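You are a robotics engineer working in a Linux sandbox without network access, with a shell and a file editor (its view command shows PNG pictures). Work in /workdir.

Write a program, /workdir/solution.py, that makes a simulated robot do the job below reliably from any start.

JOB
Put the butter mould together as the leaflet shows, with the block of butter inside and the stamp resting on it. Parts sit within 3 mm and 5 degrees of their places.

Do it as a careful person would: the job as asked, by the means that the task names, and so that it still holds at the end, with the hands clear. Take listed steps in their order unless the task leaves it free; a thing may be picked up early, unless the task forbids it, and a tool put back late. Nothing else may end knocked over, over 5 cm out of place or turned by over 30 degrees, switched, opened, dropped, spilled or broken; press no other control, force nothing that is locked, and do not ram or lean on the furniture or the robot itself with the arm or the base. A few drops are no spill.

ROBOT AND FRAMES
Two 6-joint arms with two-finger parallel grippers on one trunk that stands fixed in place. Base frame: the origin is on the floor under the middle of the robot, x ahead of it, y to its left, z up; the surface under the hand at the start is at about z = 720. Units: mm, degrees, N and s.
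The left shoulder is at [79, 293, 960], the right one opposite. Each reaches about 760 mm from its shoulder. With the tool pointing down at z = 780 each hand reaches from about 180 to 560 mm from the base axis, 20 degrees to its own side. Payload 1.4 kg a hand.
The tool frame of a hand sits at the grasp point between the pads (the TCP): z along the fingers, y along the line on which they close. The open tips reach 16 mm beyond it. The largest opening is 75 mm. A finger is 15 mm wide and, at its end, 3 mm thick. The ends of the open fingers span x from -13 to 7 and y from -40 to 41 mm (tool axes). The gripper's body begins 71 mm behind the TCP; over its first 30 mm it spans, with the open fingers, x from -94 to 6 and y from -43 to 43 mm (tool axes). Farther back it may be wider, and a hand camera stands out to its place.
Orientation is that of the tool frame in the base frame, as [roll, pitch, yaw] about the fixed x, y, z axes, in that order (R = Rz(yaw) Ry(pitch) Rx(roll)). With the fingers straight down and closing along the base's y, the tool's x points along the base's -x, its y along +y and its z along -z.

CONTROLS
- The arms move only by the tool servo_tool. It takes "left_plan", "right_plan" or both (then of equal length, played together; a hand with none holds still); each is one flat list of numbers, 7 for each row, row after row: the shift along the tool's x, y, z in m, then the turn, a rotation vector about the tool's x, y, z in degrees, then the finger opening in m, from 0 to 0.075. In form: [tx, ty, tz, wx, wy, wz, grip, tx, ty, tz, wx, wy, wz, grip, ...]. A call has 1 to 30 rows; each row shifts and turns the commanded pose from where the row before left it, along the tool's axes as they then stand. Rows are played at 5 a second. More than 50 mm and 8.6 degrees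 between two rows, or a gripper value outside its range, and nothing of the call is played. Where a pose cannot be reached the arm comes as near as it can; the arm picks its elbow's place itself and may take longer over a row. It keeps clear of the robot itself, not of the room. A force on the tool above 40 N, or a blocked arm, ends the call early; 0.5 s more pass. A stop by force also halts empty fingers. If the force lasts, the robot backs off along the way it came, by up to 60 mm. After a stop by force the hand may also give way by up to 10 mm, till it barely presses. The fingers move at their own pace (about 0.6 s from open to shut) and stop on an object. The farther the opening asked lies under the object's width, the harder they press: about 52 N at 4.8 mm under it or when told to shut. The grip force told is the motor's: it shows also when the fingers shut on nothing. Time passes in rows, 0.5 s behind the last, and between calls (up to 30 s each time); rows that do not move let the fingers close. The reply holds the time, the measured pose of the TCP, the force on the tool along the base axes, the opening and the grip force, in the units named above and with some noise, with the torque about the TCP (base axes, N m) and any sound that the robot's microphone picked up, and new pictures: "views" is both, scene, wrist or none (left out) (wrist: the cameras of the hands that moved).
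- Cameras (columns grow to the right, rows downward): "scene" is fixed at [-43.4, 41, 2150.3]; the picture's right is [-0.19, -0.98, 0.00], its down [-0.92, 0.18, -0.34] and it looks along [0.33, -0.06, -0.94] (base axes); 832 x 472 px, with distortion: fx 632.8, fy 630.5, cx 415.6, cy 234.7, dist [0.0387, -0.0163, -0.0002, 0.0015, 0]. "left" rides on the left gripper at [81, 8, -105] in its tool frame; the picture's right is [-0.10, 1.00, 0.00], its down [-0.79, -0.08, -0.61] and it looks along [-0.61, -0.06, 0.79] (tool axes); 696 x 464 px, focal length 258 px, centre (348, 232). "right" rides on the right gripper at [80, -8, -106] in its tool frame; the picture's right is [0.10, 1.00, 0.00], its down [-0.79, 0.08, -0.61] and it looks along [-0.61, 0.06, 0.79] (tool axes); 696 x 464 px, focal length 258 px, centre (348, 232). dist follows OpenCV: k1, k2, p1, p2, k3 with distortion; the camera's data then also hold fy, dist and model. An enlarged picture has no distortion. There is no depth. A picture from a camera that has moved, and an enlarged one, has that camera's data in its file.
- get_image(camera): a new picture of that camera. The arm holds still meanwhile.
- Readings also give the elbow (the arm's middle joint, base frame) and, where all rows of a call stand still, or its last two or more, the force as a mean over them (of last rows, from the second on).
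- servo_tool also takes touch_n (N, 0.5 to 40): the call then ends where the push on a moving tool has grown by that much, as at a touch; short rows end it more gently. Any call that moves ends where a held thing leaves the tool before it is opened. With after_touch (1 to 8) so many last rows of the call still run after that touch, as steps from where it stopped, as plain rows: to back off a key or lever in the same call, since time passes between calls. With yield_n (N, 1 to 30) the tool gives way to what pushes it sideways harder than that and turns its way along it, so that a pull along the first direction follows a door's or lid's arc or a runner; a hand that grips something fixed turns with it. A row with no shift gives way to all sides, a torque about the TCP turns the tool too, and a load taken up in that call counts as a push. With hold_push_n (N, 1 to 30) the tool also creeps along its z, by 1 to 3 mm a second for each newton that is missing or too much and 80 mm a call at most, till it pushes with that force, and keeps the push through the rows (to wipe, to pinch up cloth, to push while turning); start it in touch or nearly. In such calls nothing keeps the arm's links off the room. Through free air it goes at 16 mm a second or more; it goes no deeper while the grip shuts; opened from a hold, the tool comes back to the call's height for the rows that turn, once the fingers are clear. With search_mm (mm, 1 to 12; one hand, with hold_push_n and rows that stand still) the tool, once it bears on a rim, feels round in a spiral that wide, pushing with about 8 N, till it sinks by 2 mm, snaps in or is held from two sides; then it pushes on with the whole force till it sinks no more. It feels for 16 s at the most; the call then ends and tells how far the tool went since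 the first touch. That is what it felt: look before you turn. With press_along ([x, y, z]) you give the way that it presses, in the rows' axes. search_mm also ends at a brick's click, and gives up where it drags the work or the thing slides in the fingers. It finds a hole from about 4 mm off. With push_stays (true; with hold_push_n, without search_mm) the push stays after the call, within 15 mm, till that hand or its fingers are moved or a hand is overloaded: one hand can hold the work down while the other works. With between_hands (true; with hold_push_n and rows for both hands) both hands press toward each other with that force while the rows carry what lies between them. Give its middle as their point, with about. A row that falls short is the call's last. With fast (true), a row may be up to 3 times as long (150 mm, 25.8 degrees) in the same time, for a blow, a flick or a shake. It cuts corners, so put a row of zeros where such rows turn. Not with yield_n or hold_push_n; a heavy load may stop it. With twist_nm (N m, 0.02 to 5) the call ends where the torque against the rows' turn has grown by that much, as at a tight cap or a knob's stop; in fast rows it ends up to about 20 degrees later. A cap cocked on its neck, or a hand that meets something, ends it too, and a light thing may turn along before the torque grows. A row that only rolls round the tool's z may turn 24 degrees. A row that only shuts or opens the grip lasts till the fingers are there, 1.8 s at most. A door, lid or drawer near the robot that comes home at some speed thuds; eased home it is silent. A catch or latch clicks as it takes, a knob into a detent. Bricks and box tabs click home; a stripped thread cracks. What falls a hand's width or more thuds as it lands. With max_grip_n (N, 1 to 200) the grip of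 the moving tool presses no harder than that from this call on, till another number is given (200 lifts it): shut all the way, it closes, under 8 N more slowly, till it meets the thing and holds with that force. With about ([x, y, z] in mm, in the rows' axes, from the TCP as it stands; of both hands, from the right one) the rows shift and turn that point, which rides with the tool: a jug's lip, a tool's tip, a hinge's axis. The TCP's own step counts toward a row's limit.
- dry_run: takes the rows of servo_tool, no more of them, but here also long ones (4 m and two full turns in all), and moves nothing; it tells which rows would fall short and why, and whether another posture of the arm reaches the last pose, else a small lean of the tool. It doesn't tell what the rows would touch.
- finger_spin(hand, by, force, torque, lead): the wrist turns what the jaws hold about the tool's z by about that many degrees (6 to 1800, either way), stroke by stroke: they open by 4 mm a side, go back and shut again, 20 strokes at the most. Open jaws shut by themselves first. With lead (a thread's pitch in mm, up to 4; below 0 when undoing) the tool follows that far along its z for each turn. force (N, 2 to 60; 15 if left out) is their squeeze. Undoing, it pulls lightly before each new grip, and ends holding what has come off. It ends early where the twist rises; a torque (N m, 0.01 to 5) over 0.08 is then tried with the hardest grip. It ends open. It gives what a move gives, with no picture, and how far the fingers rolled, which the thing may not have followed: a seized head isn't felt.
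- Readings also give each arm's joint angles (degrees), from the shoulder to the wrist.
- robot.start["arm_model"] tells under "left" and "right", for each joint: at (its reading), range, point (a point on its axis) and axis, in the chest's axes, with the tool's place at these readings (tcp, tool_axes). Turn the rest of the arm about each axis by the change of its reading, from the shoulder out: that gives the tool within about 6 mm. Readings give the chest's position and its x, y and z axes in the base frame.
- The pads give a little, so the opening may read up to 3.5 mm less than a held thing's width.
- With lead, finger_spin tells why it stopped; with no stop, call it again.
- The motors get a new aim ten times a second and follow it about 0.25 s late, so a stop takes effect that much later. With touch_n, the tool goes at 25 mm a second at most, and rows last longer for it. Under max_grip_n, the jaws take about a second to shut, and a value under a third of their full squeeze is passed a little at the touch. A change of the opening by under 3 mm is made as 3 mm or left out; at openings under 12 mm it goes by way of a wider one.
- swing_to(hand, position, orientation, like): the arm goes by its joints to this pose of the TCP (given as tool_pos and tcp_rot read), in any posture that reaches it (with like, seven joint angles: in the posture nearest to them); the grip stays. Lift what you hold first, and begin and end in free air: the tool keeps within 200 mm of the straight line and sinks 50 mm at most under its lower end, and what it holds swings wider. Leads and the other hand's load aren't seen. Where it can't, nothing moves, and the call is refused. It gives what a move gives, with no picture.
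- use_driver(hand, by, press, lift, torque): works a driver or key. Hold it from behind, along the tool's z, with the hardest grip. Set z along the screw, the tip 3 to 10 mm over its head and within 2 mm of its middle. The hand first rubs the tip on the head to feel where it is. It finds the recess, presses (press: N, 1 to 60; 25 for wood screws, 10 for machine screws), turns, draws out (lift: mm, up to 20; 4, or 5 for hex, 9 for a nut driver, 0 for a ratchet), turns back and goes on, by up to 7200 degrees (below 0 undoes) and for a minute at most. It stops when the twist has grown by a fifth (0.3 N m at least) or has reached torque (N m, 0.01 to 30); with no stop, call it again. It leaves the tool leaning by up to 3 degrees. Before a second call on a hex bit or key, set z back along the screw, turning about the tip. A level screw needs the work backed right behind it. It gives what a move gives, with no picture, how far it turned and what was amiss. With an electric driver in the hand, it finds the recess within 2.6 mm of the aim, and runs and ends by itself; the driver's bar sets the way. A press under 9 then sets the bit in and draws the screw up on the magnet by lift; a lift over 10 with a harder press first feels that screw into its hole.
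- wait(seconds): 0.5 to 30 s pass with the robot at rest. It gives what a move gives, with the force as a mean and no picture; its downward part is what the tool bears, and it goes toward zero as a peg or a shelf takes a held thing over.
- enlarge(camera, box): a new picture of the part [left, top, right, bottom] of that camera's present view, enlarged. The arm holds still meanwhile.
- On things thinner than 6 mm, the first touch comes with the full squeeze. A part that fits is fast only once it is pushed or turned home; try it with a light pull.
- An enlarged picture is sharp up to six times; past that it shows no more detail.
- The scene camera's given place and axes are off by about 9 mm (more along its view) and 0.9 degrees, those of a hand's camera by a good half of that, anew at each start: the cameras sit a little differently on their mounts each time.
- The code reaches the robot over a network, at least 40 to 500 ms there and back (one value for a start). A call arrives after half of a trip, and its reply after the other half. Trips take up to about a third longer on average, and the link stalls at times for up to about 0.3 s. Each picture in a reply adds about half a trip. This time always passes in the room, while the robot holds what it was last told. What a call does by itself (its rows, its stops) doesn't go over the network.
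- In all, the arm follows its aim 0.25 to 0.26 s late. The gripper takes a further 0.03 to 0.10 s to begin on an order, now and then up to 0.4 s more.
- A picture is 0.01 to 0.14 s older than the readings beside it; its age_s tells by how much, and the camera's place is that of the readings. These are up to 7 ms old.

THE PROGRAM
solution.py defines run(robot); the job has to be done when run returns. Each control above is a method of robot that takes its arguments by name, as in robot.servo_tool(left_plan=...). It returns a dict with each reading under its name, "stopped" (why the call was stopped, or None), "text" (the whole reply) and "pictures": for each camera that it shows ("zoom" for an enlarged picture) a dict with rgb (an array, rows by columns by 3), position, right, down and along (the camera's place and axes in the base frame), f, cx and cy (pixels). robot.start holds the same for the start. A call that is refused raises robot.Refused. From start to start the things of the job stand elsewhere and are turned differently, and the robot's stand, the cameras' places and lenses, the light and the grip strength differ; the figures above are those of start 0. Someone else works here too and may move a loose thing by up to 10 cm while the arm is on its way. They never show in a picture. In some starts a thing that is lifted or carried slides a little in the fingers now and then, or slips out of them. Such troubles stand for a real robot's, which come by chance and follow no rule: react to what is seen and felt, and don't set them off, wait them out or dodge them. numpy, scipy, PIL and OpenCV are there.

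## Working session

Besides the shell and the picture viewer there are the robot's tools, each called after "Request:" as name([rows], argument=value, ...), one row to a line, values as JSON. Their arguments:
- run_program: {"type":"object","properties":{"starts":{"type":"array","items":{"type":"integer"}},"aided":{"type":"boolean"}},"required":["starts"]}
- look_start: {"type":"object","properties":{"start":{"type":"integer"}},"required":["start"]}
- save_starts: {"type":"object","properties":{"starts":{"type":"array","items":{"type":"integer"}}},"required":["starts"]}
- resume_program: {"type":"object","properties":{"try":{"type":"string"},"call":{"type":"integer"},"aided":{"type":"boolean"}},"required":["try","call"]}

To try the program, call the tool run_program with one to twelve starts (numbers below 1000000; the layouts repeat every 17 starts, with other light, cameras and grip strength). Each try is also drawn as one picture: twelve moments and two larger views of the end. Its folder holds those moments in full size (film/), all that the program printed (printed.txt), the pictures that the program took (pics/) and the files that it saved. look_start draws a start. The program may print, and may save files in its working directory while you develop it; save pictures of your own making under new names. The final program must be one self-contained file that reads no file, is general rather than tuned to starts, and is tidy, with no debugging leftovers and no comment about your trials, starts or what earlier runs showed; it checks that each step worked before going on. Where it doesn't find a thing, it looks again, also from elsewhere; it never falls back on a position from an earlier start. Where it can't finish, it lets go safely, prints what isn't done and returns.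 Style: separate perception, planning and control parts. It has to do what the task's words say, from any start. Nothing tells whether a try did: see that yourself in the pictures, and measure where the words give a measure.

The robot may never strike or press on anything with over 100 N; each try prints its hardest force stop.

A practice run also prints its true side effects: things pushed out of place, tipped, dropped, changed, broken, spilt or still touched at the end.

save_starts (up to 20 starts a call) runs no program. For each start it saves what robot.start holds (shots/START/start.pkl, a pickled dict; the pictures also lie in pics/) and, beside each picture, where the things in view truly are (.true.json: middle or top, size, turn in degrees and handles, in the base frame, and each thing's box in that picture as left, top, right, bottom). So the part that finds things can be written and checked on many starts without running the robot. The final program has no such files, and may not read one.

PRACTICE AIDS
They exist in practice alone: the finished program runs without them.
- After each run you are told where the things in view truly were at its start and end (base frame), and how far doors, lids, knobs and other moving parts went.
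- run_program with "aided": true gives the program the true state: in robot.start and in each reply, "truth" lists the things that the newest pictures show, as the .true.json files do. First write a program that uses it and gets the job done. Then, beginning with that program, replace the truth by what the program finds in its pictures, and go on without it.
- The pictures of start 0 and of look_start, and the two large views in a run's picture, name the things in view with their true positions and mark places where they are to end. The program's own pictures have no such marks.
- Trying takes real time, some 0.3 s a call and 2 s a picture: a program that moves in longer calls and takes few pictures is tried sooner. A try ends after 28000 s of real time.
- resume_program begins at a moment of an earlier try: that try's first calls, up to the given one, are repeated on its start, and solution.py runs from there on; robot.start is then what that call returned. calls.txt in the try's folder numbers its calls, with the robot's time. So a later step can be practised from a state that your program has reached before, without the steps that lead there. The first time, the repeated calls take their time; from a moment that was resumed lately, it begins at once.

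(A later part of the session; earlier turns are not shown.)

```bash
cd /workdir; cat src/00_head.py src/10_geometry.py src/20_shape.py
```

```text
import collections
import dataclasses
import functools
import itertools
import math

import cv2
import numpy as np
from scipy.spatial import ConvexHull
from scipy.spatial.transform import Rotation
# ----------------------------------------------------------------------------
# Geometry
# ----------------------------------------------------------------------------

def pose(rotation=np.eye(3), position=(0, 0, 0)):
    """A 4 x 4 rigid transform, or an array of them."""
    matrix = np.zeros(np.broadcast_shapes(np.shape(rotation)[:-2], np.shape(position)[:-1]) + (4, 4))
    matrix[..., :3, :3], matrix[..., :3, 3], matrix[..., 3, 3] = rotation, position, 1
    return matrix


def shift(x=0.0, y=0.0, z=0.0):
    return pose(position=np.stack(np.broadcast_arrays(x, y, z), axis=-1))


def turn(axis, degrees):
    """A turn about the x, y or z axis."""
    i, j = {"x": (1, 2), "y": (2, 0), "z": (0, 1)}[axis]
    cos, sin = np.cos(np.radians(degrees)), np.sin(np.radians(degrees))
    matrix = np.broadcast_to(np.eye(4), np.shape(degrees) + (4, 4)).copy()
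    matrix[..., i, i], matrix[..., i, j], matrix[..., j, i], matrix[..., j, j] = cos, -sin, sin, cos
    return matrix


def inverse(matrix):
    back = np.swapaxes(matrix[..., :3, :3], -1, -2)
    return pose(back, -(back @ matrix[..., :3, 3:])[..., 0])


def apply(matrix, points):
    origin = matrix[..., :3, 3] if matrix.ndim == 2 else matrix[..., None, :3, 3]
    return np.asarray(points, float) @ np.swapaxes(matrix[..., :3, :3], -1, -2) + origin


def from_twist(twist):
    """The transform of a shift (mm) and a rotation vector (degrees)."""
    return pose(cv2.Rodrigues(np.radians(np.asarray(twist[3:], float)))[0], twist[:3])


def to_twist(matrix):
    return np.r_[matrix[:3, 3], Rotation.from_matrix(matrix[:3, :3]).as_rotvec(degrees=True)]


def adjoint(matrix):
    """Carries small twists from the frame `matrix` to the frame it is given in."""
    x, y, z = np.radians(matrix[:3, 3])
    result = np.zeros((6, 6))
    result[:3, :3] = result[3:, 3:] = matrix[:3, :3]
    result[:3, 3:] = np.array([[0, -z, y], [z, 0, -x], [-y, x, 0]]) @ matrix[:3, :3]
    return result


def between(start, end, fraction):
    return start @ from_twist(to_twist(inverse(start) @ end) * fraction)


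def offset(place, home):
    """How far (mm) and by how many degrees one place lies off another."""
    twist = to_twist(inverse(home) @ place)
    return np.array([np.linalg.norm(twist[:3]), np.linalg.norm(twist[3:])])


def heading(matrix):
    return math.degrees(math.atan2(matrix[1, 0], matrix[0, 0]))


def tilt(matrix):
    return math.degrees(math.acos(np.clip(matrix[2, 2], -1, 1)))


def box(x, y, z):
    """A box from its three (low, high) ranges; a single number is a centred width."""
    return np.array([(-r / 2, r / 2) if np.isscalar(r) else sorted(r) for r in (x, y, z)], float).T


def box_corners(boxes):
    picks = np.array(list(itertools.product((0, 1), repeat=3)))
    return np.asarray(boxes)[..., picks, [0, 1, 2]]


def box_distance(boxes, points):
    """The distance of each point from the nearest box (negative inside)."""
    beyond = np.maximum(boxes[:, 0] - points[:, None], points[:, None] - boxes[:, 1])
    outside = np.linalg.norm(np.maximum(beyond, 0), axis=2)
    return (outside + np.minimum(beyond.max(axis=2), 0)).min(axis=1)


def fill_with_balls(boxes):
    """Balls (x, y, z, radius) that fill some boxes."""
    balls = []
    for low, high in boxes:
        radius = (high - low).min() / 2
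        spans = [np.linspace(a + radius, b - radius, 1 + math.ceil((b - a - 2 * radius) / max(1.5 * radius, 14)))
                 for a, b in zip(low, high)]
        balls += [centre + (radius,) for centre in itertools.product(*spans)]
    return np.array(balls)


def first_hits(boxes, eye, points):
    """What share of each sight line from `eye` to `points` lies in front of all boxes."""
    step = points - eye
    step[np.abs(step) < 1e-9] = 1e-9
    ends = (boxes - eye)[None] / step[:, None, None]
    enter, leave = ends.min(axis=2).max(axis=2), ends.max(axis=2).min(axis=2)
    return np.where((enter < leave) & (leave > 0), enter, 1.0).min(axis=1, initial=1.0)
# ----------------------------------------------------------------------------
# Models of the robot and of the parts
# ----------------------------------------------------------------------------

class Shape:
    """A solid made of boxes, with points sampled along its edges. Its bulk takes up room but gives no edges."""

    def __init__(self, boxes, bulk=(), radius=0.0, spacing=4.0):
        self.boxes, self.bulk = np.array(boxes), np.array(bulk)
        self.solid = np.array(list(boxes) + list(bulk))
        self.radius, self.spacing = radius, spacing
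        self.corners = box_corners(self.solid).reshape(-1, 3)
        self.middle = (self.corners.min(axis=0) + self.corners.max(axis=0)) / 2
        self.balls = fill_with_balls(self.solid)
        samples = [sample for axis in range(3) for sample in self._edges_along(axis, spacing)]
        self.points, self.along, self.face_a, self.face_b, self.convex, self.edge = (
            np.array(column) for column in zip(*samples))
        self.edge = np.unique(self.edge, axis=0, return_inverse=True)[1].ravel()

    def squeezed(self, axis, width):
        """The same shape, pressed together along one axis."""
        boxes, sides = self.boxes.copy(), self.boxes[..., axis]
        boxes[..., axis] = sides.mean() + (sides - sides.mean()) * min(width / np.ptp(sides), 1)
        return Shape(boxes, self.bulk, self.radius, self.spacing)

    def turned(self, axis, degrees):
        """A turn about its middle."""
        return shift(*self.middle) @ turn(axis, degrees) @ shift(*-self.middle)

    def surface(self, count, rng):
        """Points spread evenly over its outside, and the normals there."""
        sizes = self.solid[:, 1] - self.solid[:, 0]
        areas = (sizes.prod(axis=1, keepdims=True) / sizes).ravel()
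        owner, axis = np.divmod(rng.choice(len(areas), 4 * count, p=areas / areas.sum()), 3)
        normals = np.eye(3)[axis] * rng.choice((-1, 1), (len(axis), 1))
        low, high = self.solid[owner].swapaxes(0, 1)
        points = np.clip(rng.uniform(low, high) + sizes.max() * normals, low, high)
        first_owner = np.argmax([box_distance(one[None], points) < 1e-6 for one in self.solid], axis=0)
        keep = np.flatnonzero((first_owner == owner) & (box_distance(self.solid, points + 0.01 * normals) > 0))[:count]
        return points[keep], normals[keep]

    def _edges_along(self, axis, spacing):
        """Where one, or three, of the four quadrants round a grid line are solid, it is an edge."""
        along, across, upward = np.roll(np.eye(3), -axis, axis=0)
        cuts = [np.unique(self.boxes @ direction) for direction in (along, across, upward)]
        signs = np.array([(1, 1), (1, -1), (-1, 1), (-1, -1)])
        for b, c in itertools.product(cuts[1], cuts[2]):
            origin = b * across + c * upward
            probes = origin + 0.01 * signs @ np.array([across, upward])
            spans = [(low, high, tuple(box_distance(self.boxes, probes + along * (low + high) / 2) < 0))
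                     for low, high in zip(cuts[0], cuts[0][1:])]
            for filled, run in itertools.groupby(spans, key=lambda span: span[2]):
                if sum(filled) not in (1, 3):
                    continue
                run, convex = list(run), sum(filled) == 1
                low, high = run[0][0] + self.radius + 1, run[-1][1] - self.radius - 1
                out = -signs[filled.index(True)] if convex else signs[filled.index(False)]
                count = max(2, round((high - low) / spacing))
                for t in low + (np.arange(count) + 0.5) / count * (high - low):
                    yield origin + t * along, along, out[0] * across, out[1] * upward, convex, (axis, b, c, low)

    def edges_from(self, eye):
        """The edge samples that face `eye`: their indices, their places, and which are outline."""
        rays = eye - self.points
        front_a, front_b = (rays * self.face_a).sum(1) > 0, (rays * self.face_b).sum(1) > 0
        facing = np.where(self.convex, front_a | front_b, front_a & front_b)
        outline, points = front_a != front_b, self.points
        if self.radius:
            bisector = self.face_a + self.face_b
            sideways = np.cross(rays, self.along)
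            sideways *= np.sign((sideways * bisector).sum(1, keepdims=True))
            normal = np.where(outline[:, None], sideways, bisector)
            normal /= np.linalg.norm(normal, axis=1, keepdims=True) + 1e-9
            points = points + self.radius * (normal - bisector)
        index = np.flatnonzero(facing)
        return index, points[index], outline[index]
```

```bash
cd /workdir; cat src/22_linkage.py src/24_hand.py src/25_room.py src/26_parts.py
```

```text
class Linkage:
    """The kinematics of one arm. Joint angles run from the shoulder out; all methods take arrays."""

    UPPER_ARM, FOREARM, WRIST, SHOULDER_OFFSET, STRAIGHT_ELBOW = 264.0, 252.25, 74.0, 20.0, 13.76
    TOOL = shift(44.0, 0.0, 166.27)
    LOW = np.array([-148, -88, 22, -88, 2, -118.0])
    HIGH = np.array([173, 118, 175, 88, 178, 118.0])
    STIFFNESS = np.array([80, 80, 80, 10, 10, 10.0])     # N m a radian

    def __init__(self, side):
        self.sign = 1 if side == "right" else -1
        self.root = np.array([60, -300 * self.sign, 960.0])

    def frames(self, joints):
        """Frames at the shoulder, the elbow, the forearm's end, the wrist and the tool; z runs along each link."""
        q = np.moveaxis(np.asarray(joints, float), -1, 0)
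        shoulder = shift(*self.root) @ turn("z", self.sign * q[0]) @ shift(self.SHOULDER_OFFSET) @ turn("y", q[1])
        elbow = shoulder @ shift(z=self.UPPER_ARM) @ turn("y", q[2] - self.STRAIGHT_ELBOW)
        knuckle = elbow @ shift(z=self.FOREARM) @ turn("y", q[3] + self.STRAIGHT_ELBOW)
        wrist = knuckle @ shift(z=self.WRIST) @ turn("x", self.sign * (q[4] - 90))
        return shoulder, elbow, knuckle, wrist, wrist @ turn("z", self.sign * q[5]) @ self.TOOL

    def forward(self, joints):
        return self.frames(joints)[-1]

    def inverse(self, tool, spare=0.0):
        """The joint angles for a tool pose; beyond reach, those of the arm `spare` mm short of straight."""
        wrist = tool @ inverse(self.TOOL)
        x, y, z = np.moveaxis(wrist[..., :3, 3] - self.root, -1, 0)
        azimuth = np.degrees(np.arctan2(y, x))
        local = turn("z", -azimuth) @ wrist
        pitch = np.arctan2(local[..., 0, 2], local[..., 2, 2]) % (2 * math.pi)
        sideways = -np.degrees(np.arcsin(np.clip(local[..., 1, 2], -1, 1)))
        roll = np.degrees(np.arctan2(local[..., 1, 0], local[..., 1, 1]))
        out, up = np.hypot(x, y) - self.SHOULDER_OFFSET - self.WRIST * np.sin(pitch), z - self.WRIST * np.cos(pitch)
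        a, b = self.UPPER_ARM, self.FOREARM
        span = np.minimum(np.hypot(out, up), a + b - spare)
        bend = np.arccos(np.clip((span ** 2 - a * a - b * b) / (2 * a * b), -1, 1))
        lean = np.degrees(np.arctan2(out, up) - np.arctan2(b * np.sin(bend), a + b * np.cos(bend)))
        elbow = np.degrees(bend) + self.STRAIGHT_ELBOW
        return np.stack([self.sign * azimuth, lean, elbow, np.degrees(pitch) - lean - elbow,
                         90 + self.sign * sideways, self.sign * roll], axis=-1)

    def margin(self, joints):
        """How many degrees the tightest joint is from the end of its range."""
        return np.minimum(joints - self.LOW, self.HIGH - joints).min(axis=-1)

    def jacobian(self, joints):
        """The tool's twist, in its own frame, for one degree of each joint."""
        steps = inverse(self.forward(joints)) @ self.forward(joints + 1e-3 * np.eye(6))
        return np.vstack([steps[:, :3, 3].T, np.degrees(steps[:, (2, 0, 1), (1, 2, 0)]).T]) / 1e-3


    def give(self, joints, point, force):
        """How far the joints must be sent on for a point of the tool to push with a force (robot's frame)."""
        levers = self.forward(joints)[:3, :3] @ (adjoint(shift(*-point)) @ self.jacobian(joints))[:3]
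        return np.degrees(np.degrees(1e-3 * levers).T @ force / self.STIFFNESS)
TABLE = 720.0
FULL_OPENING = 75.0
DOWN = pose(np.diag([-1.0, 1.0, -1.0]))
PAD = np.array([-3.0, 0.0, 6.0])

# A finger in the tool's frame, from its tip back: z, the x of its back edge, and its thickness.
FINGER = np.array([(16, -4.8, 2.5), (11, -9.4, 3.5), (6, -14.0, 4.4), (0, -18.9, 5.5), (-8, -23.9, 6.8),
                   (-14, -27.7, 8.7), (-20, -31.6, 11.3), (-30, -41, 15.5), (-40, -56, 19.7), (-50, -72, 26),
                   (-60, -95, 32)])
FINGER_FRONT = 6.0
HAND_BODY = [box((-95, 7), 96, (-90, -60)), box((-74, -14), 60, (-200, -90))]
HAND_CAMERA = [box((-14, 78), 24, (-122, -106)), box((74, 102), 42, (-128, -100))]
ARM_LINKS = [box(84, 76, (-40, 300)), box(84, 76, (-40, 288)), box((-100, 36), 68, (-30, 106))]


def finger_boxes(opening):
    return [box((back, FINGER_FRONT + 1), (sign * opening / 2, sign * (opening / 2 + thickness + 0.5)), (low, high + 0.5))
            for sign in (1, -1) for (high, _, _), (low, back, thickness) in zip(FINGER, FINGER[1:])]


FINGER_BALLS = np.array([(x, sign * thickness / 2, min(z, 16 - thickness / 2), thickness / 2)
                         for sign in (1, -1) for z, back, thickness in FINGER
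                         for x in np.linspace(back + thickness / 2, FINGER_FRONT - thickness / 2, 4)])
HAND_BALLS = np.vstack([FINGER_BALLS, fill_with_balls(HAND_BODY + HAND_CAMERA) + (0, 0, 0, 3)])
HAND_BALL_SIDES = np.r_[np.sign(FINGER_BALLS[:, 1]), np.zeros(len(HAND_BALLS) - len(FINGER_BALLS))]
LINK_BALLS = [fill_with_balls([link]) + (0, 0, 0, 6) for link in ARM_LINKS]


class FingerOutline:
    """The outline of the two fingers as their own camera sees it; it serves as a Shape."""

    radius = 0.0

    def __init__(self, opening):
        back = [(x, 0, z) for z, x, _ in FINGER[:7]]
        front = [(FINGER_FRONT, 0, FINGER[0, 0])] + [(FINGER_FRONT, thickness, z) for z, _, thickness in FINGER[:9]]
        pieces = np.array([pair for line in (back, front) for pair in zip(line, line[1:])]) + (0, opening / 2, 0)
        pieces = np.vstack([pieces, pieces * (1, -1, 1)])
        self.edge = np.repeat(np.arange(len(pieces)), 3)
        self.along = (pieces[:, 1] - pieces[:, 0])[self.edge]
        self.points = pieces[self.edge, 0] + self.along * np.tile((0.2, 0.5, 0.8), len(pieces))[:, None]
        self.face_a = self.face_b = np.zeros_like(self.points)

    def edges_from(self, eye):
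        return np.arange(len(self.points)), self.points, np.ones(len(self.points), bool)

TABLE_SOLID = (np.eye(4), np.array([box(4000, 4000, (0, TABLE))]))
TRUNK_SOLID = (np.eye(4), np.array([box((-250, 130), 330, (0, 1500)), box((-20, 120), (240, 360), (0, 1010)),
                                    box((-20, 120), (-360, -240), (0, 1010))]))


def placed_balls(frames, balls):
    centres = apply(frames, balls[..., :3])
    return np.concatenate([centres, np.broadcast_to(balls[..., 3:], centres.shape[:-1] + (1,))], axis=-1)


def hand_balls(tools, openings):
    apart = np.multiply.outer(np.multiply.outer(openings, HAND_BALL_SIDES / 2), (0, 1, 0, 0))
    return placed_balls(tools, HAND_BALLS + apart)


def clearance(balls, solids, enough=60.0):
    """For each set of balls, the gap to the nearest solid. A solid is a pose and its boxes."""
    flat = balls.reshape(-1, 4)
    gaps = np.full(len(flat), enough)
    for frame, boxes in solids:
        local = apply(inverse(frame), flat[:, :3])
        beyond = np.maximum(boxes[:, 0].min(axis=0) - local, local - boxes[:, 1].max(axis=0)).max(axis=1)
        near = np.flatnonzero(beyond - flat[:, 3] < gaps)
        gaps[near] = np.minimum(gaps[near], box_distance(boxes, local[near]) - flat[near, 3])
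    return gaps.reshape(balls.shape[:-1]).min(axis=-1, initial=enough)
# Each material's colours from full light to deep shade, where the table looks like TABLE_COLOUR, and their scatter.
Material = collections.namedtuple("Material", "shades scatter")
TABLE_COLOUR = (160, 134, 104)
TABLE_TOP = Material(((185, 157, 124), TABLE_COLOUR, (120, 97, 70)), 3.5)
PALE_WOOD = Material(((265, 220, 165), (225, 182, 132), (180, 138, 85), (110, 78, 36)), 6)
RACK_WOOD = Material(((205, 165, 116), (159, 124, 80), (106, 76, 34), (70, 45, 10)), 5)
ORANGE_WOOD = Material(((230, 170, 116), (160, 102, 42), (115, 68, 15), (80, 44, 5)), 7)
DARK_WOOD = Material(((135, 100, 86), (105, 66, 40), (81, 45, 12), (52, 27, 4)), 7)
RED = Material(((220, 100, 90), (150, 55, 42), (80, 16, 4)), 14)
YELLOW = Material(((278, 258, 180), (235, 215, 130), (200, 180, 80), (150, 124, 44)), 10)
WHITE = Material(((290, 285, 272), (225, 215, 200), (175, 167, 155)), 7)
BROWN_INK = Material(((200, 150, 90), (140, 80, 35), (100, 35, 20)), 14)
MATERIALS = (TABLE_TOP, PALE_WOOD, RACK_WOOD, ORANGE_WOOD, DARK_WOOD, RED, YELLOW, WHITE, BROWN_INK)

Grasps = collections.namedtuple("Grasps", "tools width cost")
PITCHES = range(-60, 61, 10)
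ROLL_SHARES = np.array([0, -0.5, 0.5, -1, 1])
ROLL_COSTS = 1.5 * ROLL_SHARES ** 2


def pinches(spots, roll=0.0, rest=np.eye(4)):
    """Tool poses in a part's frame, for spots (x, y, z, yaw, width, cost) where the pads meet it as it lies at `rest`.

    A pitch leans the hand within the pads' plane. Each grasp has a row of rolls, which lean it across; the part follows
    the pads as they shut, so it is always held as by the first of the row.
    """
    rows = np.array([spot + way for spot in spots for way in itertools.product((0, 180), PITCHES)], float)
    x, y, z, yaw, width, cost, flip, pitch = rows.T
    upright, lean = inverse(rest) @ shift(x, y, z) @ turn("z", yaw + flip) @ DOWN, turn("y", pitch) @ shift(*-PAD)
    return Grasps(upright[:, None] @ turn("x", roll * ROLL_SHARES) @ lean[:, None], width, cost + (pitch / 30) ** 2)


def slanted(grasps):
    """Makes each roll a grasp of its own, for a thing that stays flat on the table under a light grip."""
    return Grasps(grasps.tools.reshape(-1, 1, 4, 4), np.repeat(grasps.width, len(ROLL_SHARES)),
                  np.add.outer(grasps.cost, ROLL_COSTS).ravel())


def joined(*sets):
    return Grasps(*map(np.concatenate, zip(*sets)))


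@dataclasses.dataclass(eq=False)
class Fit:
    """How a part goes into the mould. Poses are in the base's frame."""

    seats: tuple                # its places; each lists the poses that are as good as one another
    slack: tuple                # how loosely it sits there (mm, degrees)
    rim: float                  # how far above its seat it first meets the mould
    corner: tuple               # the corner of its underside that goes in first
    entry: tuple                # rows of that corner's offset, the part's pitch, roll and yaw, and the corner's push (N);
                                # offsets and pushes count outward and upward
    press: float = 4.0          # the force that presses it home
    stride: float = 26.0        # how far it is lowered between two looks
    drop: float = 0.0           # about how far above the seat the fingers have to let go of it


@dataclasses.dataclass(eq=False)
class Kind:
    """A sort of thing. Its frame lies in the middle of its underside, with x along its length."""

    name: str
    shape: Shape
    material: Material
    grasps: Grasps = None
    fit: Fit = None
    rests: tuple = (np.eye(4),)     # the ways in which it can lie on the table
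    play: float = 24.0              # how much wider than the part the fingers open to take it
    force: float = 200.0            # the most that they may squeeze it
    soft: bool = False              # whether it gives in the grip
    hold: tuple = (1, 0.3, 1, 0.4, 1, 0.4)      # how loosely it sits between the pads (mm, degrees)
    twins: tuple = ()               # the axes and angles of turns after which it looks almost the same
    reversible: bool = False        # whether it is the same upside down
    marks: tuple = ()               # another material, and the boxes where it shows


def frame_boxes(outer, inner, heights):
    """Four walls round a rectangular opening."""
    return ([box(outer[0], (sign * inner[1] / 2, sign * outer[1] / 2), heights) for sign in (1, -1)]
            + [box((sign * inner[0] / 2, sign * outer[0] / 2), outer[1], heights) for sign in (1, -1)])


def rack_shape(length, width, spacing, gap):
    rails = [box(length, (centre + sign * gap, centre + sign * (gap + 7)), (0, 24))
             for centre in (spacing, -spacing) for sign in (1, -1)]
    return Shape([box(length, width, (0, RACK_FLOOR))] + rails)


def both_ways(seat):
    return seat, seat @ turn("z", 180)


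def on_side(width, height):
    return tuple(shift(0, -sign * height / 2, width / 2) @ turn("x", -sign * 90) for sign in (1, -1))


def on_end(length, height):
    return tuple(shift(-sign * height / 2, 0, length / 2) @ turn("y", sign * 90) for sign in (1, -1))


RACK_FLOOR, SLOT_FLOOR, BASE_TOP = 8.0, 12.0, 22.0

BASE = Kind(
    "base",
    Shape([box(230, 140, (0, SLOT_FLOOR)), box(230, 54, (0, BASE_TOP))] + frame_boxes((230, 140), (161, 80), (0, BASE_TOP))),
    PALE_WOOD,
    pinches([(x, y, 25, 0, width, (x / 50) ** 2 + abs(y) / 30) for x in (-60, -30, 0, 30, 60)
             for y, width in ((0, 54), (55, 30), (-55, 30))]),
    play=9.0)
SIDE_BOARD = Kind(
    "side board",
    Shape([box(131.6, (-1, 6), (0, 70)), box(93, 12, (0, 70))]
          + [box((sign * 57.5, sign * end), 12, (0, height)) for sign in (1, -1) for end, height in ((65.8, 70), (80, 54))]),
    ORANGE_WOOD,
    joined(pinches([(sign * x, 0, z, 0, 12, (x / 45) ** 2) for x, z in ((20, 55), (36, 55), (55, 55), (68, 44))
                    for sign in (1, -1)] + [(0, 0, 55, 0, 12, 0)], 6),
           *(pinches([(x, 0, z, 0, 70, abs(x) / 80 + (z - 11) / 4) for x in (-48, 0, 48) for z in (11, 16)], 10, rest)
             for rest in on_side(12, 70))),
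    Fit(seats=tuple((turn("z", yaw) @ shift(0, 33.5, SLOT_FLOOR),) for yaw in (0, 180)),
        slack=(0.35, 0.35, 0.15, 1.0, 0.1, 0.15), rim=10.0, corner=(80, 6),
        entry=(((-6, -3.5, 6), (4, 11, 0), (0, 0, 0)),
               ((-6, 0, 5.5), (4, 11, 0), (0, 3, -1.2)),
               ((-5, 0, 2), (4, 3, 0), (0, 1.5, -3)),
               ((0, 0, 1), (4, 0, 0), (3.5, 0, -1.5)),
               ((0, 0, 0), (0, 0, 0), (0, 0, -5)))),
    rests=(np.eye(4), *on_side(12, 70), *on_end(160, 54)), twins=(("x", 180), ("y", 180), ("z", 180)))
END_BOARD = Kind(
    "end board",
    Shape([box(64, 10, (0, 60))], spacing=3.0),
    DARK_WOOD,
    joined(pinches([(x, 0, z, 0, 10, (x / 12) ** 2 + (z - 46) / 8) for x in (-8, -4, 0, 4, 8) for z in (46, 53)], 6),
           *(pinches([(0, 0, z, yaw, width, (z - 10) / 4) for yaw, width in ((90, 64), (0, 60)) for z in (10, 15.5)], 10, rest)
             for rest in on_side(10, 60))),
    Fit(seats=tuple(both_ways(shift(x, 0, BASE_TOP) @ turn("z", 90)) for x in (52, -52)),
        slack=(0.5, 0.5, 0.15, 0.4, 0.2, 0.4), rim=60.0, corner=(32, 5),
        entry=(((-1.3, -3, 56), (8, 12, 0), (0, 0, 0)),
               ((0, 0, 56), (8, 12, 0), (0, 2.5, -1.2)),
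               ((0.5, 0, 55), (8, 3, 0), (0, 1.2, -1.5)),
               ((1, 0, 53), (4, 0, 0), (0, 0, -1)),
               ((1, 0, 53), (1, 0, 3), (0, 0, -1)),
               ((1, 0, 53), (1, 0, -3), (0, 0, -1)),
               ((-1, 0, 50), (0, 0, 3), (0, 0, -1)),
               ((0, 0, 48), (0, 0, 0), (0, 0, -1)))),
    rests=(np.eye(4), *on_side(10, 60), *on_end(64, 60)), twins=(("y", 90),), reversible=True)
HOOP = Kind(
    "hoop",
    Shape(frame_boxes((158, 104), (134.5, 80.5), (0, 16))),
    RED,
    pinches([(x, y, z, 90, 11.75, (y / 12) ** 2 + (z - 14) / 4) for x in (73.1, -73.1) for y in (-8, 0, 8) for z in (14, 17)]
            + [(x, y, 14, 0, 11.75, abs(x) / 40) for x in (-40, 0, 40) for y in (46.1, -46.1)], 14),
    Fit(seats=(both_ways(shift(z=SLOT_FLOOR + 54)),), slack=(1.0, 0.7, 0.2, 0.2, 0.2, 0.4), rim=16.0, corner=(67.25, 40.25),
        entry=(((3, 3.5, 11), (2, 5, 0), (0, 0, 0)),
               ((-1, -0.5, 10), (2, 5, 0), (-2, -2.5, -0.7)),
               ((-1, -0.5, 8), (1, 3, 1.2), (-1, -2, -2)),
               ((-1, -0.5, 8), (1, 3, -1.2), (-1, -2, -2)),
               ((0, 0, 2), (0, 0, 0), (0, 0, -3)))),
    play=18.0, reversible=True)
BUTTER = Kind(
    "butter",
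    Shape([box(88, 50, (0, 46))], radius=3.0, spacing=3.0),
    YELLOW,
    joined(pinches([(x, 0, 45, 0, 50, (x / 10) ** 2) for x in (-10, 0, 10)], 8),
           *(pinches([(x, 0, 35, 0, 46, 1) for x in (-10, 0, 10)], 8, rest) for rest in on_side(50, 46)),
           *(pinches([(0, 0, 70, yaw, width, 2) for yaw, width in ((0, 50), (90, 46))], 8, rest) for rest in on_end(88, 46))),
    Fit(seats=(both_ways(shift(z=BASE_TOP)),), slack=(1.8, 1.5, 0.5, 0.5, 0.5, 1.5), rim=60.0, corner=(0, 0),
        entry=(((0, 0, 58), (0, 0, 0), (0, 0, 0)),
               ((0, 0, 51), (0, 0, 0), (0, 0, 0))), press=0.0, stride=12.0, drop=28.0),
    rests=(np.eye(4), *on_side(50, 46), *on_end(88, 46)), play=25.0, force=5.0, soft=True,
    hold=(1.2, 0.3, 1.2, 0.5, 3, 0.5), twins=(("x", 90),), reversible=True)
STAMP = Kind(
    "stamp",
    Shape([box(91, 52, (0, 10))], bulk=[box(24, 24, (10, 58)), box(16, 30, (10, 58)), box(30, 16, (10, 58))], spacing=3.0),
    PALE_WOOD,
    pinches([(0, 0, 48, yaw, 30, 0) for yaw in range(0, 180, 15)]),
    Fit(seats=(both_ways(shift(z=BASE_TOP + 46)),), slack=(1.0, 1.0, 0.8, 0.6, 0.6, 1.0), rim=14.0, corner=(45.5, 26),
        entry=(((-2, -2, 10), (3, 5, 0), (0, 0, 0)),
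               ((1, 1, 9), (3, 5, 0), (1.5, 1.5, -0.5)),
               ((0.5, 0.5, 6), (0, 0, 0), (0.5, 0.5, -0.5)),
               ((0, 0, 1), (0, 0, 0), (0, 0, -0.5))), press=1.5),
    rests=(np.eye(4), *both_ways(shift(0, -20, 27.7) @ turn("x", -105))), play=28.0, hold=(1, 0.3, 1, 0.4, 1, 1),
    marks=(DARK_WOOD, [box(20, 20, (26, 56))]))
LONG_RACK = Kind("long rack", rack_shape(130, 124, 40, 7), RACK_WOOD,
                 slanted(pinches([(x, y, 23.5, 0, 28, (x / 50) ** 2) for x in (-45, -22, 0, 22, 45) for y in (40, -40)], 9)),
                 play=20.0, force=15.0)
SHORT_RACK = Kind("short rack", rack_shape(80, 104, 30, 6), RACK_WOOD,
                  slanted(pinches([(x, y, 23.5, 0, 26, (x / 30) ** 2) for x in (-22, 0, 22) for y in (30, -30)], 9)),
                  play=20.0, force=15.0)
SLAB = Kind("slab", Shape([box(140, 100, (0, 10))]), WHITE)
LEAFLET = Kind("leaflet", Shape([box(420, (0, 2), (0, 305))], bulk=[box(400, (4, 110), (80, 140))], spacing=8.0), WHITE,
               rests=(turn("x", -30),),
               marks=(BROWN_INK, [box((x - 24, x + 24), (0, 1), (z - 12, z + 12))
                                  for x, z in ((-151, 192), (-51, 202), (50, 78), (152, 66))]))

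RACKS = {LONG_RACK: (SIDE_BOARD, 40), SHORT_RACK: (END_BOARD, 30)}
STEPS = (SIDE_BOARD, END_BOARD, HOOP, BUTTER, STAMP)
```

```bash
cd /workdir; cat src/60_routes.py src/62_plan.py
```

```text
# ----------------------------------------------------------------------------
# Planning
# ----------------------------------------------------------------------------

# An idle arm waits at its post, from where its camera watches the work. From the lookouts it searches.
POST = np.array([-33.5, 6, 97.5, 78, 65, -31.5])
LOOKOUTS = np.array([(10, 15, 92, 70, 90, 0), (45, 15, 92, 70, 90, 0), (25, 40, 55, 60, 90, 0), (-15, 15, 92, 70, 90, 0.0)])


def other(side):
    return "left" if side == "right" else "right"


class Router:
    """Finds ways for an arm through the room. It works in true joint angles and moves nothing."""

    def __init__(self, world):
        self.world = world

    def within_reach(self, side, tools, spare=2.0):
        """The joint angles for some tool poses, or the nearest that the arm can take."""
        linkage = self.world.hands[side].linkage
        return np.clip(linkage.inverse(tools, spare), linkage.LOW, linkage.HIGH)

    def _balls(self, side, tools):
        """Balls that fill a hand and its load."""
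        hand = self.world.hands[side]
        loads = [placed_balls(tools @ load.link.value, load.shape.balls) for load in self.world.borne_by(hand)]
        return np.concatenate([hand_balls(tools, hand.width)] + loads, axis=-2)

    def gaps(self, side, joints):
        """The room round an arm and its load in some postures."""
        hand = self.world.hands[side]
        *links, _, tools = hand.linkage.frames(joints)
        balls = self._balls(side, tools)
        whole = np.concatenate([balls] + [placed_balls(*pair) for pair in zip(links, LINK_BALLS)], axis=-2)
        return np.min([clearance(balls, [TRUNK_SOLID]), clearance(whole, self.world.hands[other(side)].solids(), 85) - 25,
                       clearance(whole, [TABLE_SOLID] + self.world.solids(self.world.borne_by(hand)))], axis=0)

    def _is_clear(self, side, path):
        """Whether a path keeps its distance; it may begin and end close to things."""
        joints = np.vstack([np.linspace(a, b, 2 + int(np.abs(b - a).max() / 2)) for a, b in zip(path, path[1:])])
        gaps, points = self.gaps(side, joints), self.world.hands[side].linkage.forward(joints)[:, :3, 3]
        needed = [gaps[end] - 2 + 0.25 * np.linalg.norm(points - points[end], axis=1) for end in (0, -1)]
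        return bool((gaps >= np.minimum(np.minimum(*needed), 25)).all())

    def route(self, side, goal):
        """Joint targets that lead to `goal` over everything on the table, or None."""
        hand, rng = self.world.hands[side], self.world.rng
        if self.gaps(side, goal) < 2:
            return None
        ends = hand.linkage.forward([hand.joints, goal])
        balls = self._balls(side, ends)
        lowest = (balls[..., 2] - balls[..., 3]).min(axis=1) - TABLE
        detours = [list(self.within_reach(side, shift(z=np.maximum(height - lowest, 0)) @ ends, 8.0))
                   for height in (90, 115, 145, 190, 250)]
        for _ in range(40):
            first, last = detours[rng.integers(1, 5)]
            middle = (first + last) / 2 + rng.normal(size=6) * (10, 15, 20, 20, 20, 10)
            detours.append([first, np.clip(middle, hand.linkage.LOW + 3, hand.linkage.HIGH - 3), last])
        return next((vias + [goal] for vias in detours if self._is_clear(side, [hand.joints] + vias + [goal])), None)
# The ways in which one hand can hold a thing: the tool's pose on it before and after the fingers shut.
Holds = collections.namedtuple("Holds", "taken held width cost")
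# A thing's move by one hand to a seat (in the base's frame) or else to a place on the table.
Carry = collections.namedtuple("Carry", "cost thing side taken held width seat place", defaults=[None] * 7)
NO_WAY = Carry(np.inf)
# A held part's pose, one of its points, and the force with which that is to push; pose and force in the base's frame.
Step = collections.namedtuple("Step", "place point force")


def cheapest(carries):
    return min(carries, key=lambda carry: carry.cost, default=NO_WAY)


def penalty(margin, least, ample):
    """Nothing for an ample margin, 4 for the least that will do, and no way below it."""
    return np.where(margin < least, np.inf, 4 * (np.maximum(ample - margin, 0) / (ample - least)) ** 2)


def reach_cost(linkage, tools, rise):
    """How near its limits an arm is at some poses, and `rise` mm above them."""
    return penalty(np.minimum(*(linkage.margin(linkage.inverse(shift(z=z) @ tools)) for z in (0, rise))), 4, 24)


def slide_path(start, end):
    return np.array([between(start, end, fraction) for fraction in np.linspace(0, 1, 7)[1:]])


def hover(tool, share=1.0):
    """The pose from which a hand comes down to a grasp, or one that is a share of the way there."""
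    return shift(z=30 * share) @ tool @ shift(z=-45 * share)


def release_opening(width):
    return np.minimum(width + 9, FULL_OPENING)


@functools.cache
def seat_costs(kind, index):
    """How cramped the hand is in the mould with each grasp: an array for each pose of one seat."""
    fit = kind.fit
    earlier = [(seat[0], step.shape.solid) for step in STEPS[:STEPS.index(kind)] for seat in step.fit.seats]
    others = [(seat[0], kind.shape.solid) for seat in fit.seats if seat is not fit.seats[index]]
    mould = [(np.eye(4), BASE.shape.solid)] + earlier + others
    return [penalty(clearance(hand_balls(shift(z=fit.drop) @ seat @ kind.grasps.tools[:, 0],
                                         release_opening(kind.grasps.width)), mould), 0.5, 5) for seat in fit.seats[index]]


def entry_steps(fit, seat, signs):
    """The steps by which a part goes into a seat with the given corner first."""
    outward, steps = np.r_[signs, 1], []
    corner = outward * np.r_[fit.corner, 0]
    for place, (pitch, roll, yaw), push in fit.entry:
        lean = turn("z", yaw) @ turn("y", signs[0] * pitch) @ turn("x", -signs[1] * roll)
        steps.append(Step(seat @ shift(*corner + outward * place) @ lean @ shift(*-corner),
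                          corner * (pitch > 0), seat[:3, :3] @ (outward * push)))
    return steps


def lowering_steps(fit, seat, height, last, stuck):
    """The steps that take a part from a height over its seat towards the last height; one that is stuck is rocked."""
    goal = max(height - (4 if stuck else fit.stride), last)
    press = fit.press * (1.5 if stuck else 1 if goal == last else 0.3)
    rows = [(min(height + 10, fit.rim - 4), turn("z", angle), 0) for angle in (3.5, -3.5) if stuck]
    rows += [(goal, turn(axis, angle), press) for axis in "xy" for angle in (2, -2) if stuck] + [(goal, np.eye(4), press)]
    return [Step(shift(z=z) @ seat @ rock, np.zeros(3), (0, 0, -force)) for z, rock, force in rows]


class Planner:
    """Chooses what to carry next, how to hold it and where to put it. It moves nothing."""

    LIFT = 26.0                 # how far a thing is lifted straight up
    DETOUR = 9.0                # the cost of an extra carry
    HOPELESS = 30.0             # the cost put on a part that has no way into the mould yet

    def __init__(self, world):
        self.world, self.failed, self.homes = world, [], {}

    def _obstacles(self, without):
        return [TABLE_SOLID, TRUNK_SOLID] + self.world.solids(without)

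    # Holding

    def discourage(self, carry):
        """Makes grasps like one that has failed less likely to be chosen again."""
        self.failed.append(carry)

    def _takes(self, thing, mover=None, place=None, without=()):
        """The holds of each hand on a thing: where it lies, or with `mover` (itself or its rack) put at a place."""
        grasps, moving = thing.kind.grasps, [mover] + self.world.borne_by(mover) if mover else []
        change = place @ inverse(mover.pose) if mover else np.eye(4)
        solids = self._obstacles(moving + list(without)) + [(change @ one.pose, one.shape.solid) for one in moving]
        tools = change @ thing.pose @ grasps.tools
        reach = {side: reach_cost(hand.linkage, tools, self.LIFT) for side, hand in self.world.hands.items()}
        costs = np.add.outer(grasps.cost, ROLL_COSTS[:tools.shape[1]])
        usable = np.nonzero(np.isfinite(np.minimum(*reach.values())))
        openings = np.minimum(grasps.width[usable[0]] + thing.kind.play, FULL_OPENING)
        costs[usable] += penalty(clearance(hand_balls(tools[usable], openings), solids, 6.0), 1, 6)
        costs[usable] += penalty(clearance(hand_balls(hover(tools[usable]), openings), solids, 24.0), 10, 24)
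        takes = {}
        for side in reach:
            total = costs + reach[side]
            for carry in self.failed:
                if carry.thing is thing and carry.side == side:
                    total += 2 * np.exp(-3 * ((grasps.tools - carry.taken)[..., :3, :3] ** 2).sum(axis=(2, 3)))
            taken = grasps.tools[np.arange(len(total)), total.argmin(axis=1)]
            takes[side] = Holds(taken, grasps.tools[:, 0], grasps.width, total.min(axis=1))
        return takes

    def lift(self, part):
        """How far a part has to rise to be clear of whatever it lies in."""
        rises = self.LIFT + np.arange(0, 70, 5)
        balls = placed_balls(shift(z=rises) @ part.pose, part.shape.balls)
        above = clearance(balls, self._obstacles([part]), 6.0)
        return rises[above.argmax()]

    @staticmethod
    def _present_hold(thing):
        hand, tool = thing.parent, inverse(thing.link.value)[None]
        return {hand.name: Holds(tool, tool, np.array([hand.width]), np.zeros(1))}

    def _deliver(self, thing, takes, place, rise, cramped, obstacles, room):
        """The best of some holds for bringing a thing down to a pose from `rise` mm above it."""
        carries = []
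        for side, holds in takes.items():
            steep = (place @ holds.held)[:, 2, 2] < -0.45
            usable = np.flatnonzero(np.isfinite(holds.cost + cramped) & steep)
            costs = (holds.cost + cramped)[usable]
            costs = costs + reach_cost(self.world.hands[side].linkage, place @ holds.held[usable], rise)
            order = np.argsort(costs)[:min(12, np.isfinite(costs).sum())]
            balls = hand_balls(place @ holds.held[usable[order]], release_opening(holds.width[usable[order]]))
            costs = costs[order] + penalty(clearance(balls, obstacles, room[1]), *room)
            carries += [Carry(cost, thing, side, holds.taken[i], holds.held[i], holds.width[i])
                        for cost, i in zip(costs, usable[order])]
        return cheapest(carries)

    # Into the mould

    def _to_mould(self, part, takes, seats, base_place):
        fit = part.kind.fit
        obstacles = self._obstacles([part] + self.world.family(self.world.base))
        return cheapest(self._deliver(part, takes, base_place @ shift(z=fit.drop) @ seat, fit.rim + 6 - fit.drop,
                                      cramped, obstacles, (6.0, 22.0))._replace(seat=seat)
                        for index in seats for seat, cramped in zip(fit.seats[index], seat_costs(part.kind, index)))

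    def _straight_in(self, parts):
        """The best first carry of some like parts into the mould, with a thought for the one that then remains."""
        seats, base, options = self.world.open_seats(parts[0].kind), self.world.base.pose, []
        for first in parts:
            takes = self._takes(first)
            later = [(part, self._takes(part, without=[first])) for part in parts if part is not first]
            for seat in seats:
                carry = self._to_mould(first, takes, [seat], base)
                rest = sum(min(self._to_mould(*pair, set(seats) - {seat}, base).cost, self.HOPELESS) for pair in later)
                options.append((carry.cost + 0.9 * rest, carry))
        return min(options, key=lambda option: option[0])[1]

    def entries(self, part, seat):
        """The ways into a seat for a part as it is held: pairs of a cost and the steps; the best first."""
        hand, fit, grip, ways = part.parent, part.kind.fit, inverse(part.link.value), []
        for signs in itertools.product((1, -1), repeat=2):
            steps = entry_steps(fit, seat, signs)
            tools = self.world.base.pose @ np.array([step.place for step in steps] + [shift(z=fit.drop) @ seat]) @ grip
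            room = clearance(hand_balls(tools, hand.width), self._obstacles([part])).min()
            margin = hand.linkage.margin(hand.linkage.inverse(tools)).min()
            lever = np.linalg.norm((steps[0].point - grip[:3, 3])[:2])
            ways.append((penalty(margin, -3, 20) + penalty(room, -3, 4) + lever / 60, steps))
        return sorted((way for way in ways if np.isfinite(way[0])), key=lambda way: way[0])

    def release_height(self, part, seat):
        """How far above its seat a held part has to be let go, for the fingers to have room to open."""
        heights = part.kind.fit.drop * np.linspace(0.8, 1.4, 25)
        tools = self.world.base.pose @ shift(z=heights) @ seat @ inverse(part.link.value)
        return heights[clearance(hand_balls(tools, release_opening(part.parent.width)), self._obstacles([part]), 2.5).argmax()]

    # Onto the table

    def _free_places(self, thing, places):
        """Those of some places where a thing, with what stands in it, has room on the known part of the table."""
        members = [(np.eye(4), thing.shape)] + [(one.link.value, one.shape) for one in self.world.borne_by(thing)]
        balls = np.vstack([placed_balls(place, shape.balls) for place, shape in members])
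        solids, edges = self.world.solids([thing] + self.world.borne_by(thing)), ConvexHull(self.world.ground[:, :2]).equations
        beyond = apply(places, 0.8 * thing.shape.corners)[..., :2] @ edges[:, :2].T + edges[:, 2]
        places = places[beyond.max(axis=(1, 2)) < 0]
        if thing.kind.fit:
            return places[clearance(placed_balls(places, balls), solids, 25.0) > 20][:500]
        least = min(8, clearance(placed_balls(thing.pose, balls), solids) - 2)
        places = places[clearance(placed_balls(places, balls), solids, 15.0) > least + 4][:400]
        paths = (slide_path(thing.pose, place) for place in places)
        return [path[-1] for path in paths if clearance(placed_balls(path, balls), solids, 10.0).min() > least]

    def _places_round(self, place, spread, count=1500):
        x, y, yaw = self.world.rng.normal(size=(3, count)) * np.c_[list(spread)]
        return shift(place[0, 3] + x, place[1, 3] + y, TABLE) @ turn("z", heading(place) + yaw)

    def _resting_places(self, rests):
        places = self._places_round(shift(400), (110, 200, 180), 6000)
        return places @ np.array(rests)[self.world.rng.integers(-len(rests), len(rests), len(places)).clip(0)]

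    def _to_table(self, thing, takes, places, outlook):
        """The best carry of a thing to one of some places, given the cost of what would follow from each."""
        obstacles, carries, best = self._obstacles([thing] + self.world.borne_by(thing)), [], NO_WAY
        for place in self._free_places(thing, places):
            carry = self._deliver(thing, takes, place, self.LIFT, 0.0, obstacles, (1.0, 8.0))
            effort = offset(place, thing.pose) @ ((1 / 300, 0) if thing.kind.fit else (1 / 50, 1 / 30))
            carries.append(carry._replace(cost=carry.cost + effort, place=place))
        for carry in sorted(carries, key=lambda carry: carry.cost):
            if carry.cost < best.cost:
                best = cheapest([best, carry._replace(cost=carry.cost + outlook(carry.place))])
        return best

    def _slide(self, thing, outlook, home=None):
        places = self._places_round(thing.pose, (65, 65, 25)) if home is None else self._places_round(home, (12, 12, 5), 80)
        return self._to_table(thing, self._takes(thing), places, outlook)

    # What comes next

    def _base_slide(self):
        """A slide of the empty base to where the hands can work on it much better, if there is one."""
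        base, parts = self.world.base, [part for kind in STEPS for part in self.world.all(kind)]
        takes = {part: {side: holds._replace(cost=np.minimum(holds.cost, self.DETOUR + 4 + part.kind.grasps.cost))
                        for side, holds in self._takes(part).items()} for part in parts}

        def outlook(place):
            return sum(min(self.HOPELESS, *(self._to_mould(part, takes[part], [seat], place).cost for part in self.world.all(kind)))
                       for kind in STEPS for seat in range(len(kind.fit.seats)))

        as_it_is = outlook(base.pose)
        slide = self._slide(base, outlook) if as_it_is > 2 * self.DETOUR else NO_WAY
        return slide if slide.cost + self.DETOUR < as_it_is else None

    def _after_moving(self, part, mover, place):
        """What a part's carry into the mould would cost with `mover` put at a place."""
        seats = self.world.open_seats(part.kind)
        return self._to_mould(part, self._takes(part, mover, place), seats, self.world.base.pose).cost

    def _regrasp(self, part, takes, rests):
        """A carry to a place on the table from which a part can be taken anew."""
        return self._to_table(part, takes, self._resting_places(rests),
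                              lambda place: min(self._after_moving(part, part, place), self.HOPELESS))

    def _towards_mould(self, parts):
        """A carry into the mould; where that is hard, a slide of the part's rack or a new start from the table."""
        direct, detours = self._straight_in(parts), []
        if direct.cost < self.DETOUR + 2:
            return direct
        for part in parts:
            detours.append(self._regrasp(part, self._takes(part), part.kind.rests))
            if part.root.kind in RACKS:
                detours.append(self._slide(part.root, functools.partial(self._after_moving, part, part.root)))
        detour = cheapest(detours)
        if direct.cost <= detour.cost + self.DETOUR / 2:
            return direct
        if detour.thing.kind in RACKS:
            self.homes.setdefault(detour.thing, detour.thing.pose)
        return detour

    def _homeward(self):
        """A slide that puts a rack back where it stood, if one is off its place."""
        for rack, home in self.homes.items():
            if (offset(rack.pose, home) > (30, 18)).any():
                return self._slide(rack, lambda place: offset(place, home) @ (1 / 3, 1 / 2), home)
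        return None

    def next_carry(self):
        """The next carry towards the finished job; None when nothing is left to do."""
        parts = self.world.loose_parts()
        if not parts:
            return self._homeward()
        slide = None if self.world.borne_by(self.world.base) else self._base_slide()
        return slide or self._towards_mould([part for part in parts if part.kind is parts[0].kind])

    def onward(self, part, may_seat):
        """Where to take a part that is still in a hand: to a seat if it may and can go there, else to the table."""
        seats = [seat for index in self.world.open_seats(part.kind) for seat in part.kind.fit.seats[index]]
        ways = [Carry(cost, part, part.parent.name, seat=seat) for seat in seats for cost, _ in self.entries(part, seat)]
        if ways and may_seat:
            return cheapest(ways)
        hold = self._present_hold(part)
        askew = self._regrasp(part, hold, [grounded(part.shape, DOWN @ part.link.value)])
        return cheapest([self._regrasp(part, hold, part.kind.rests), askew._replace(cost=askew.cost + 2 * self.HOPELESS)])
```

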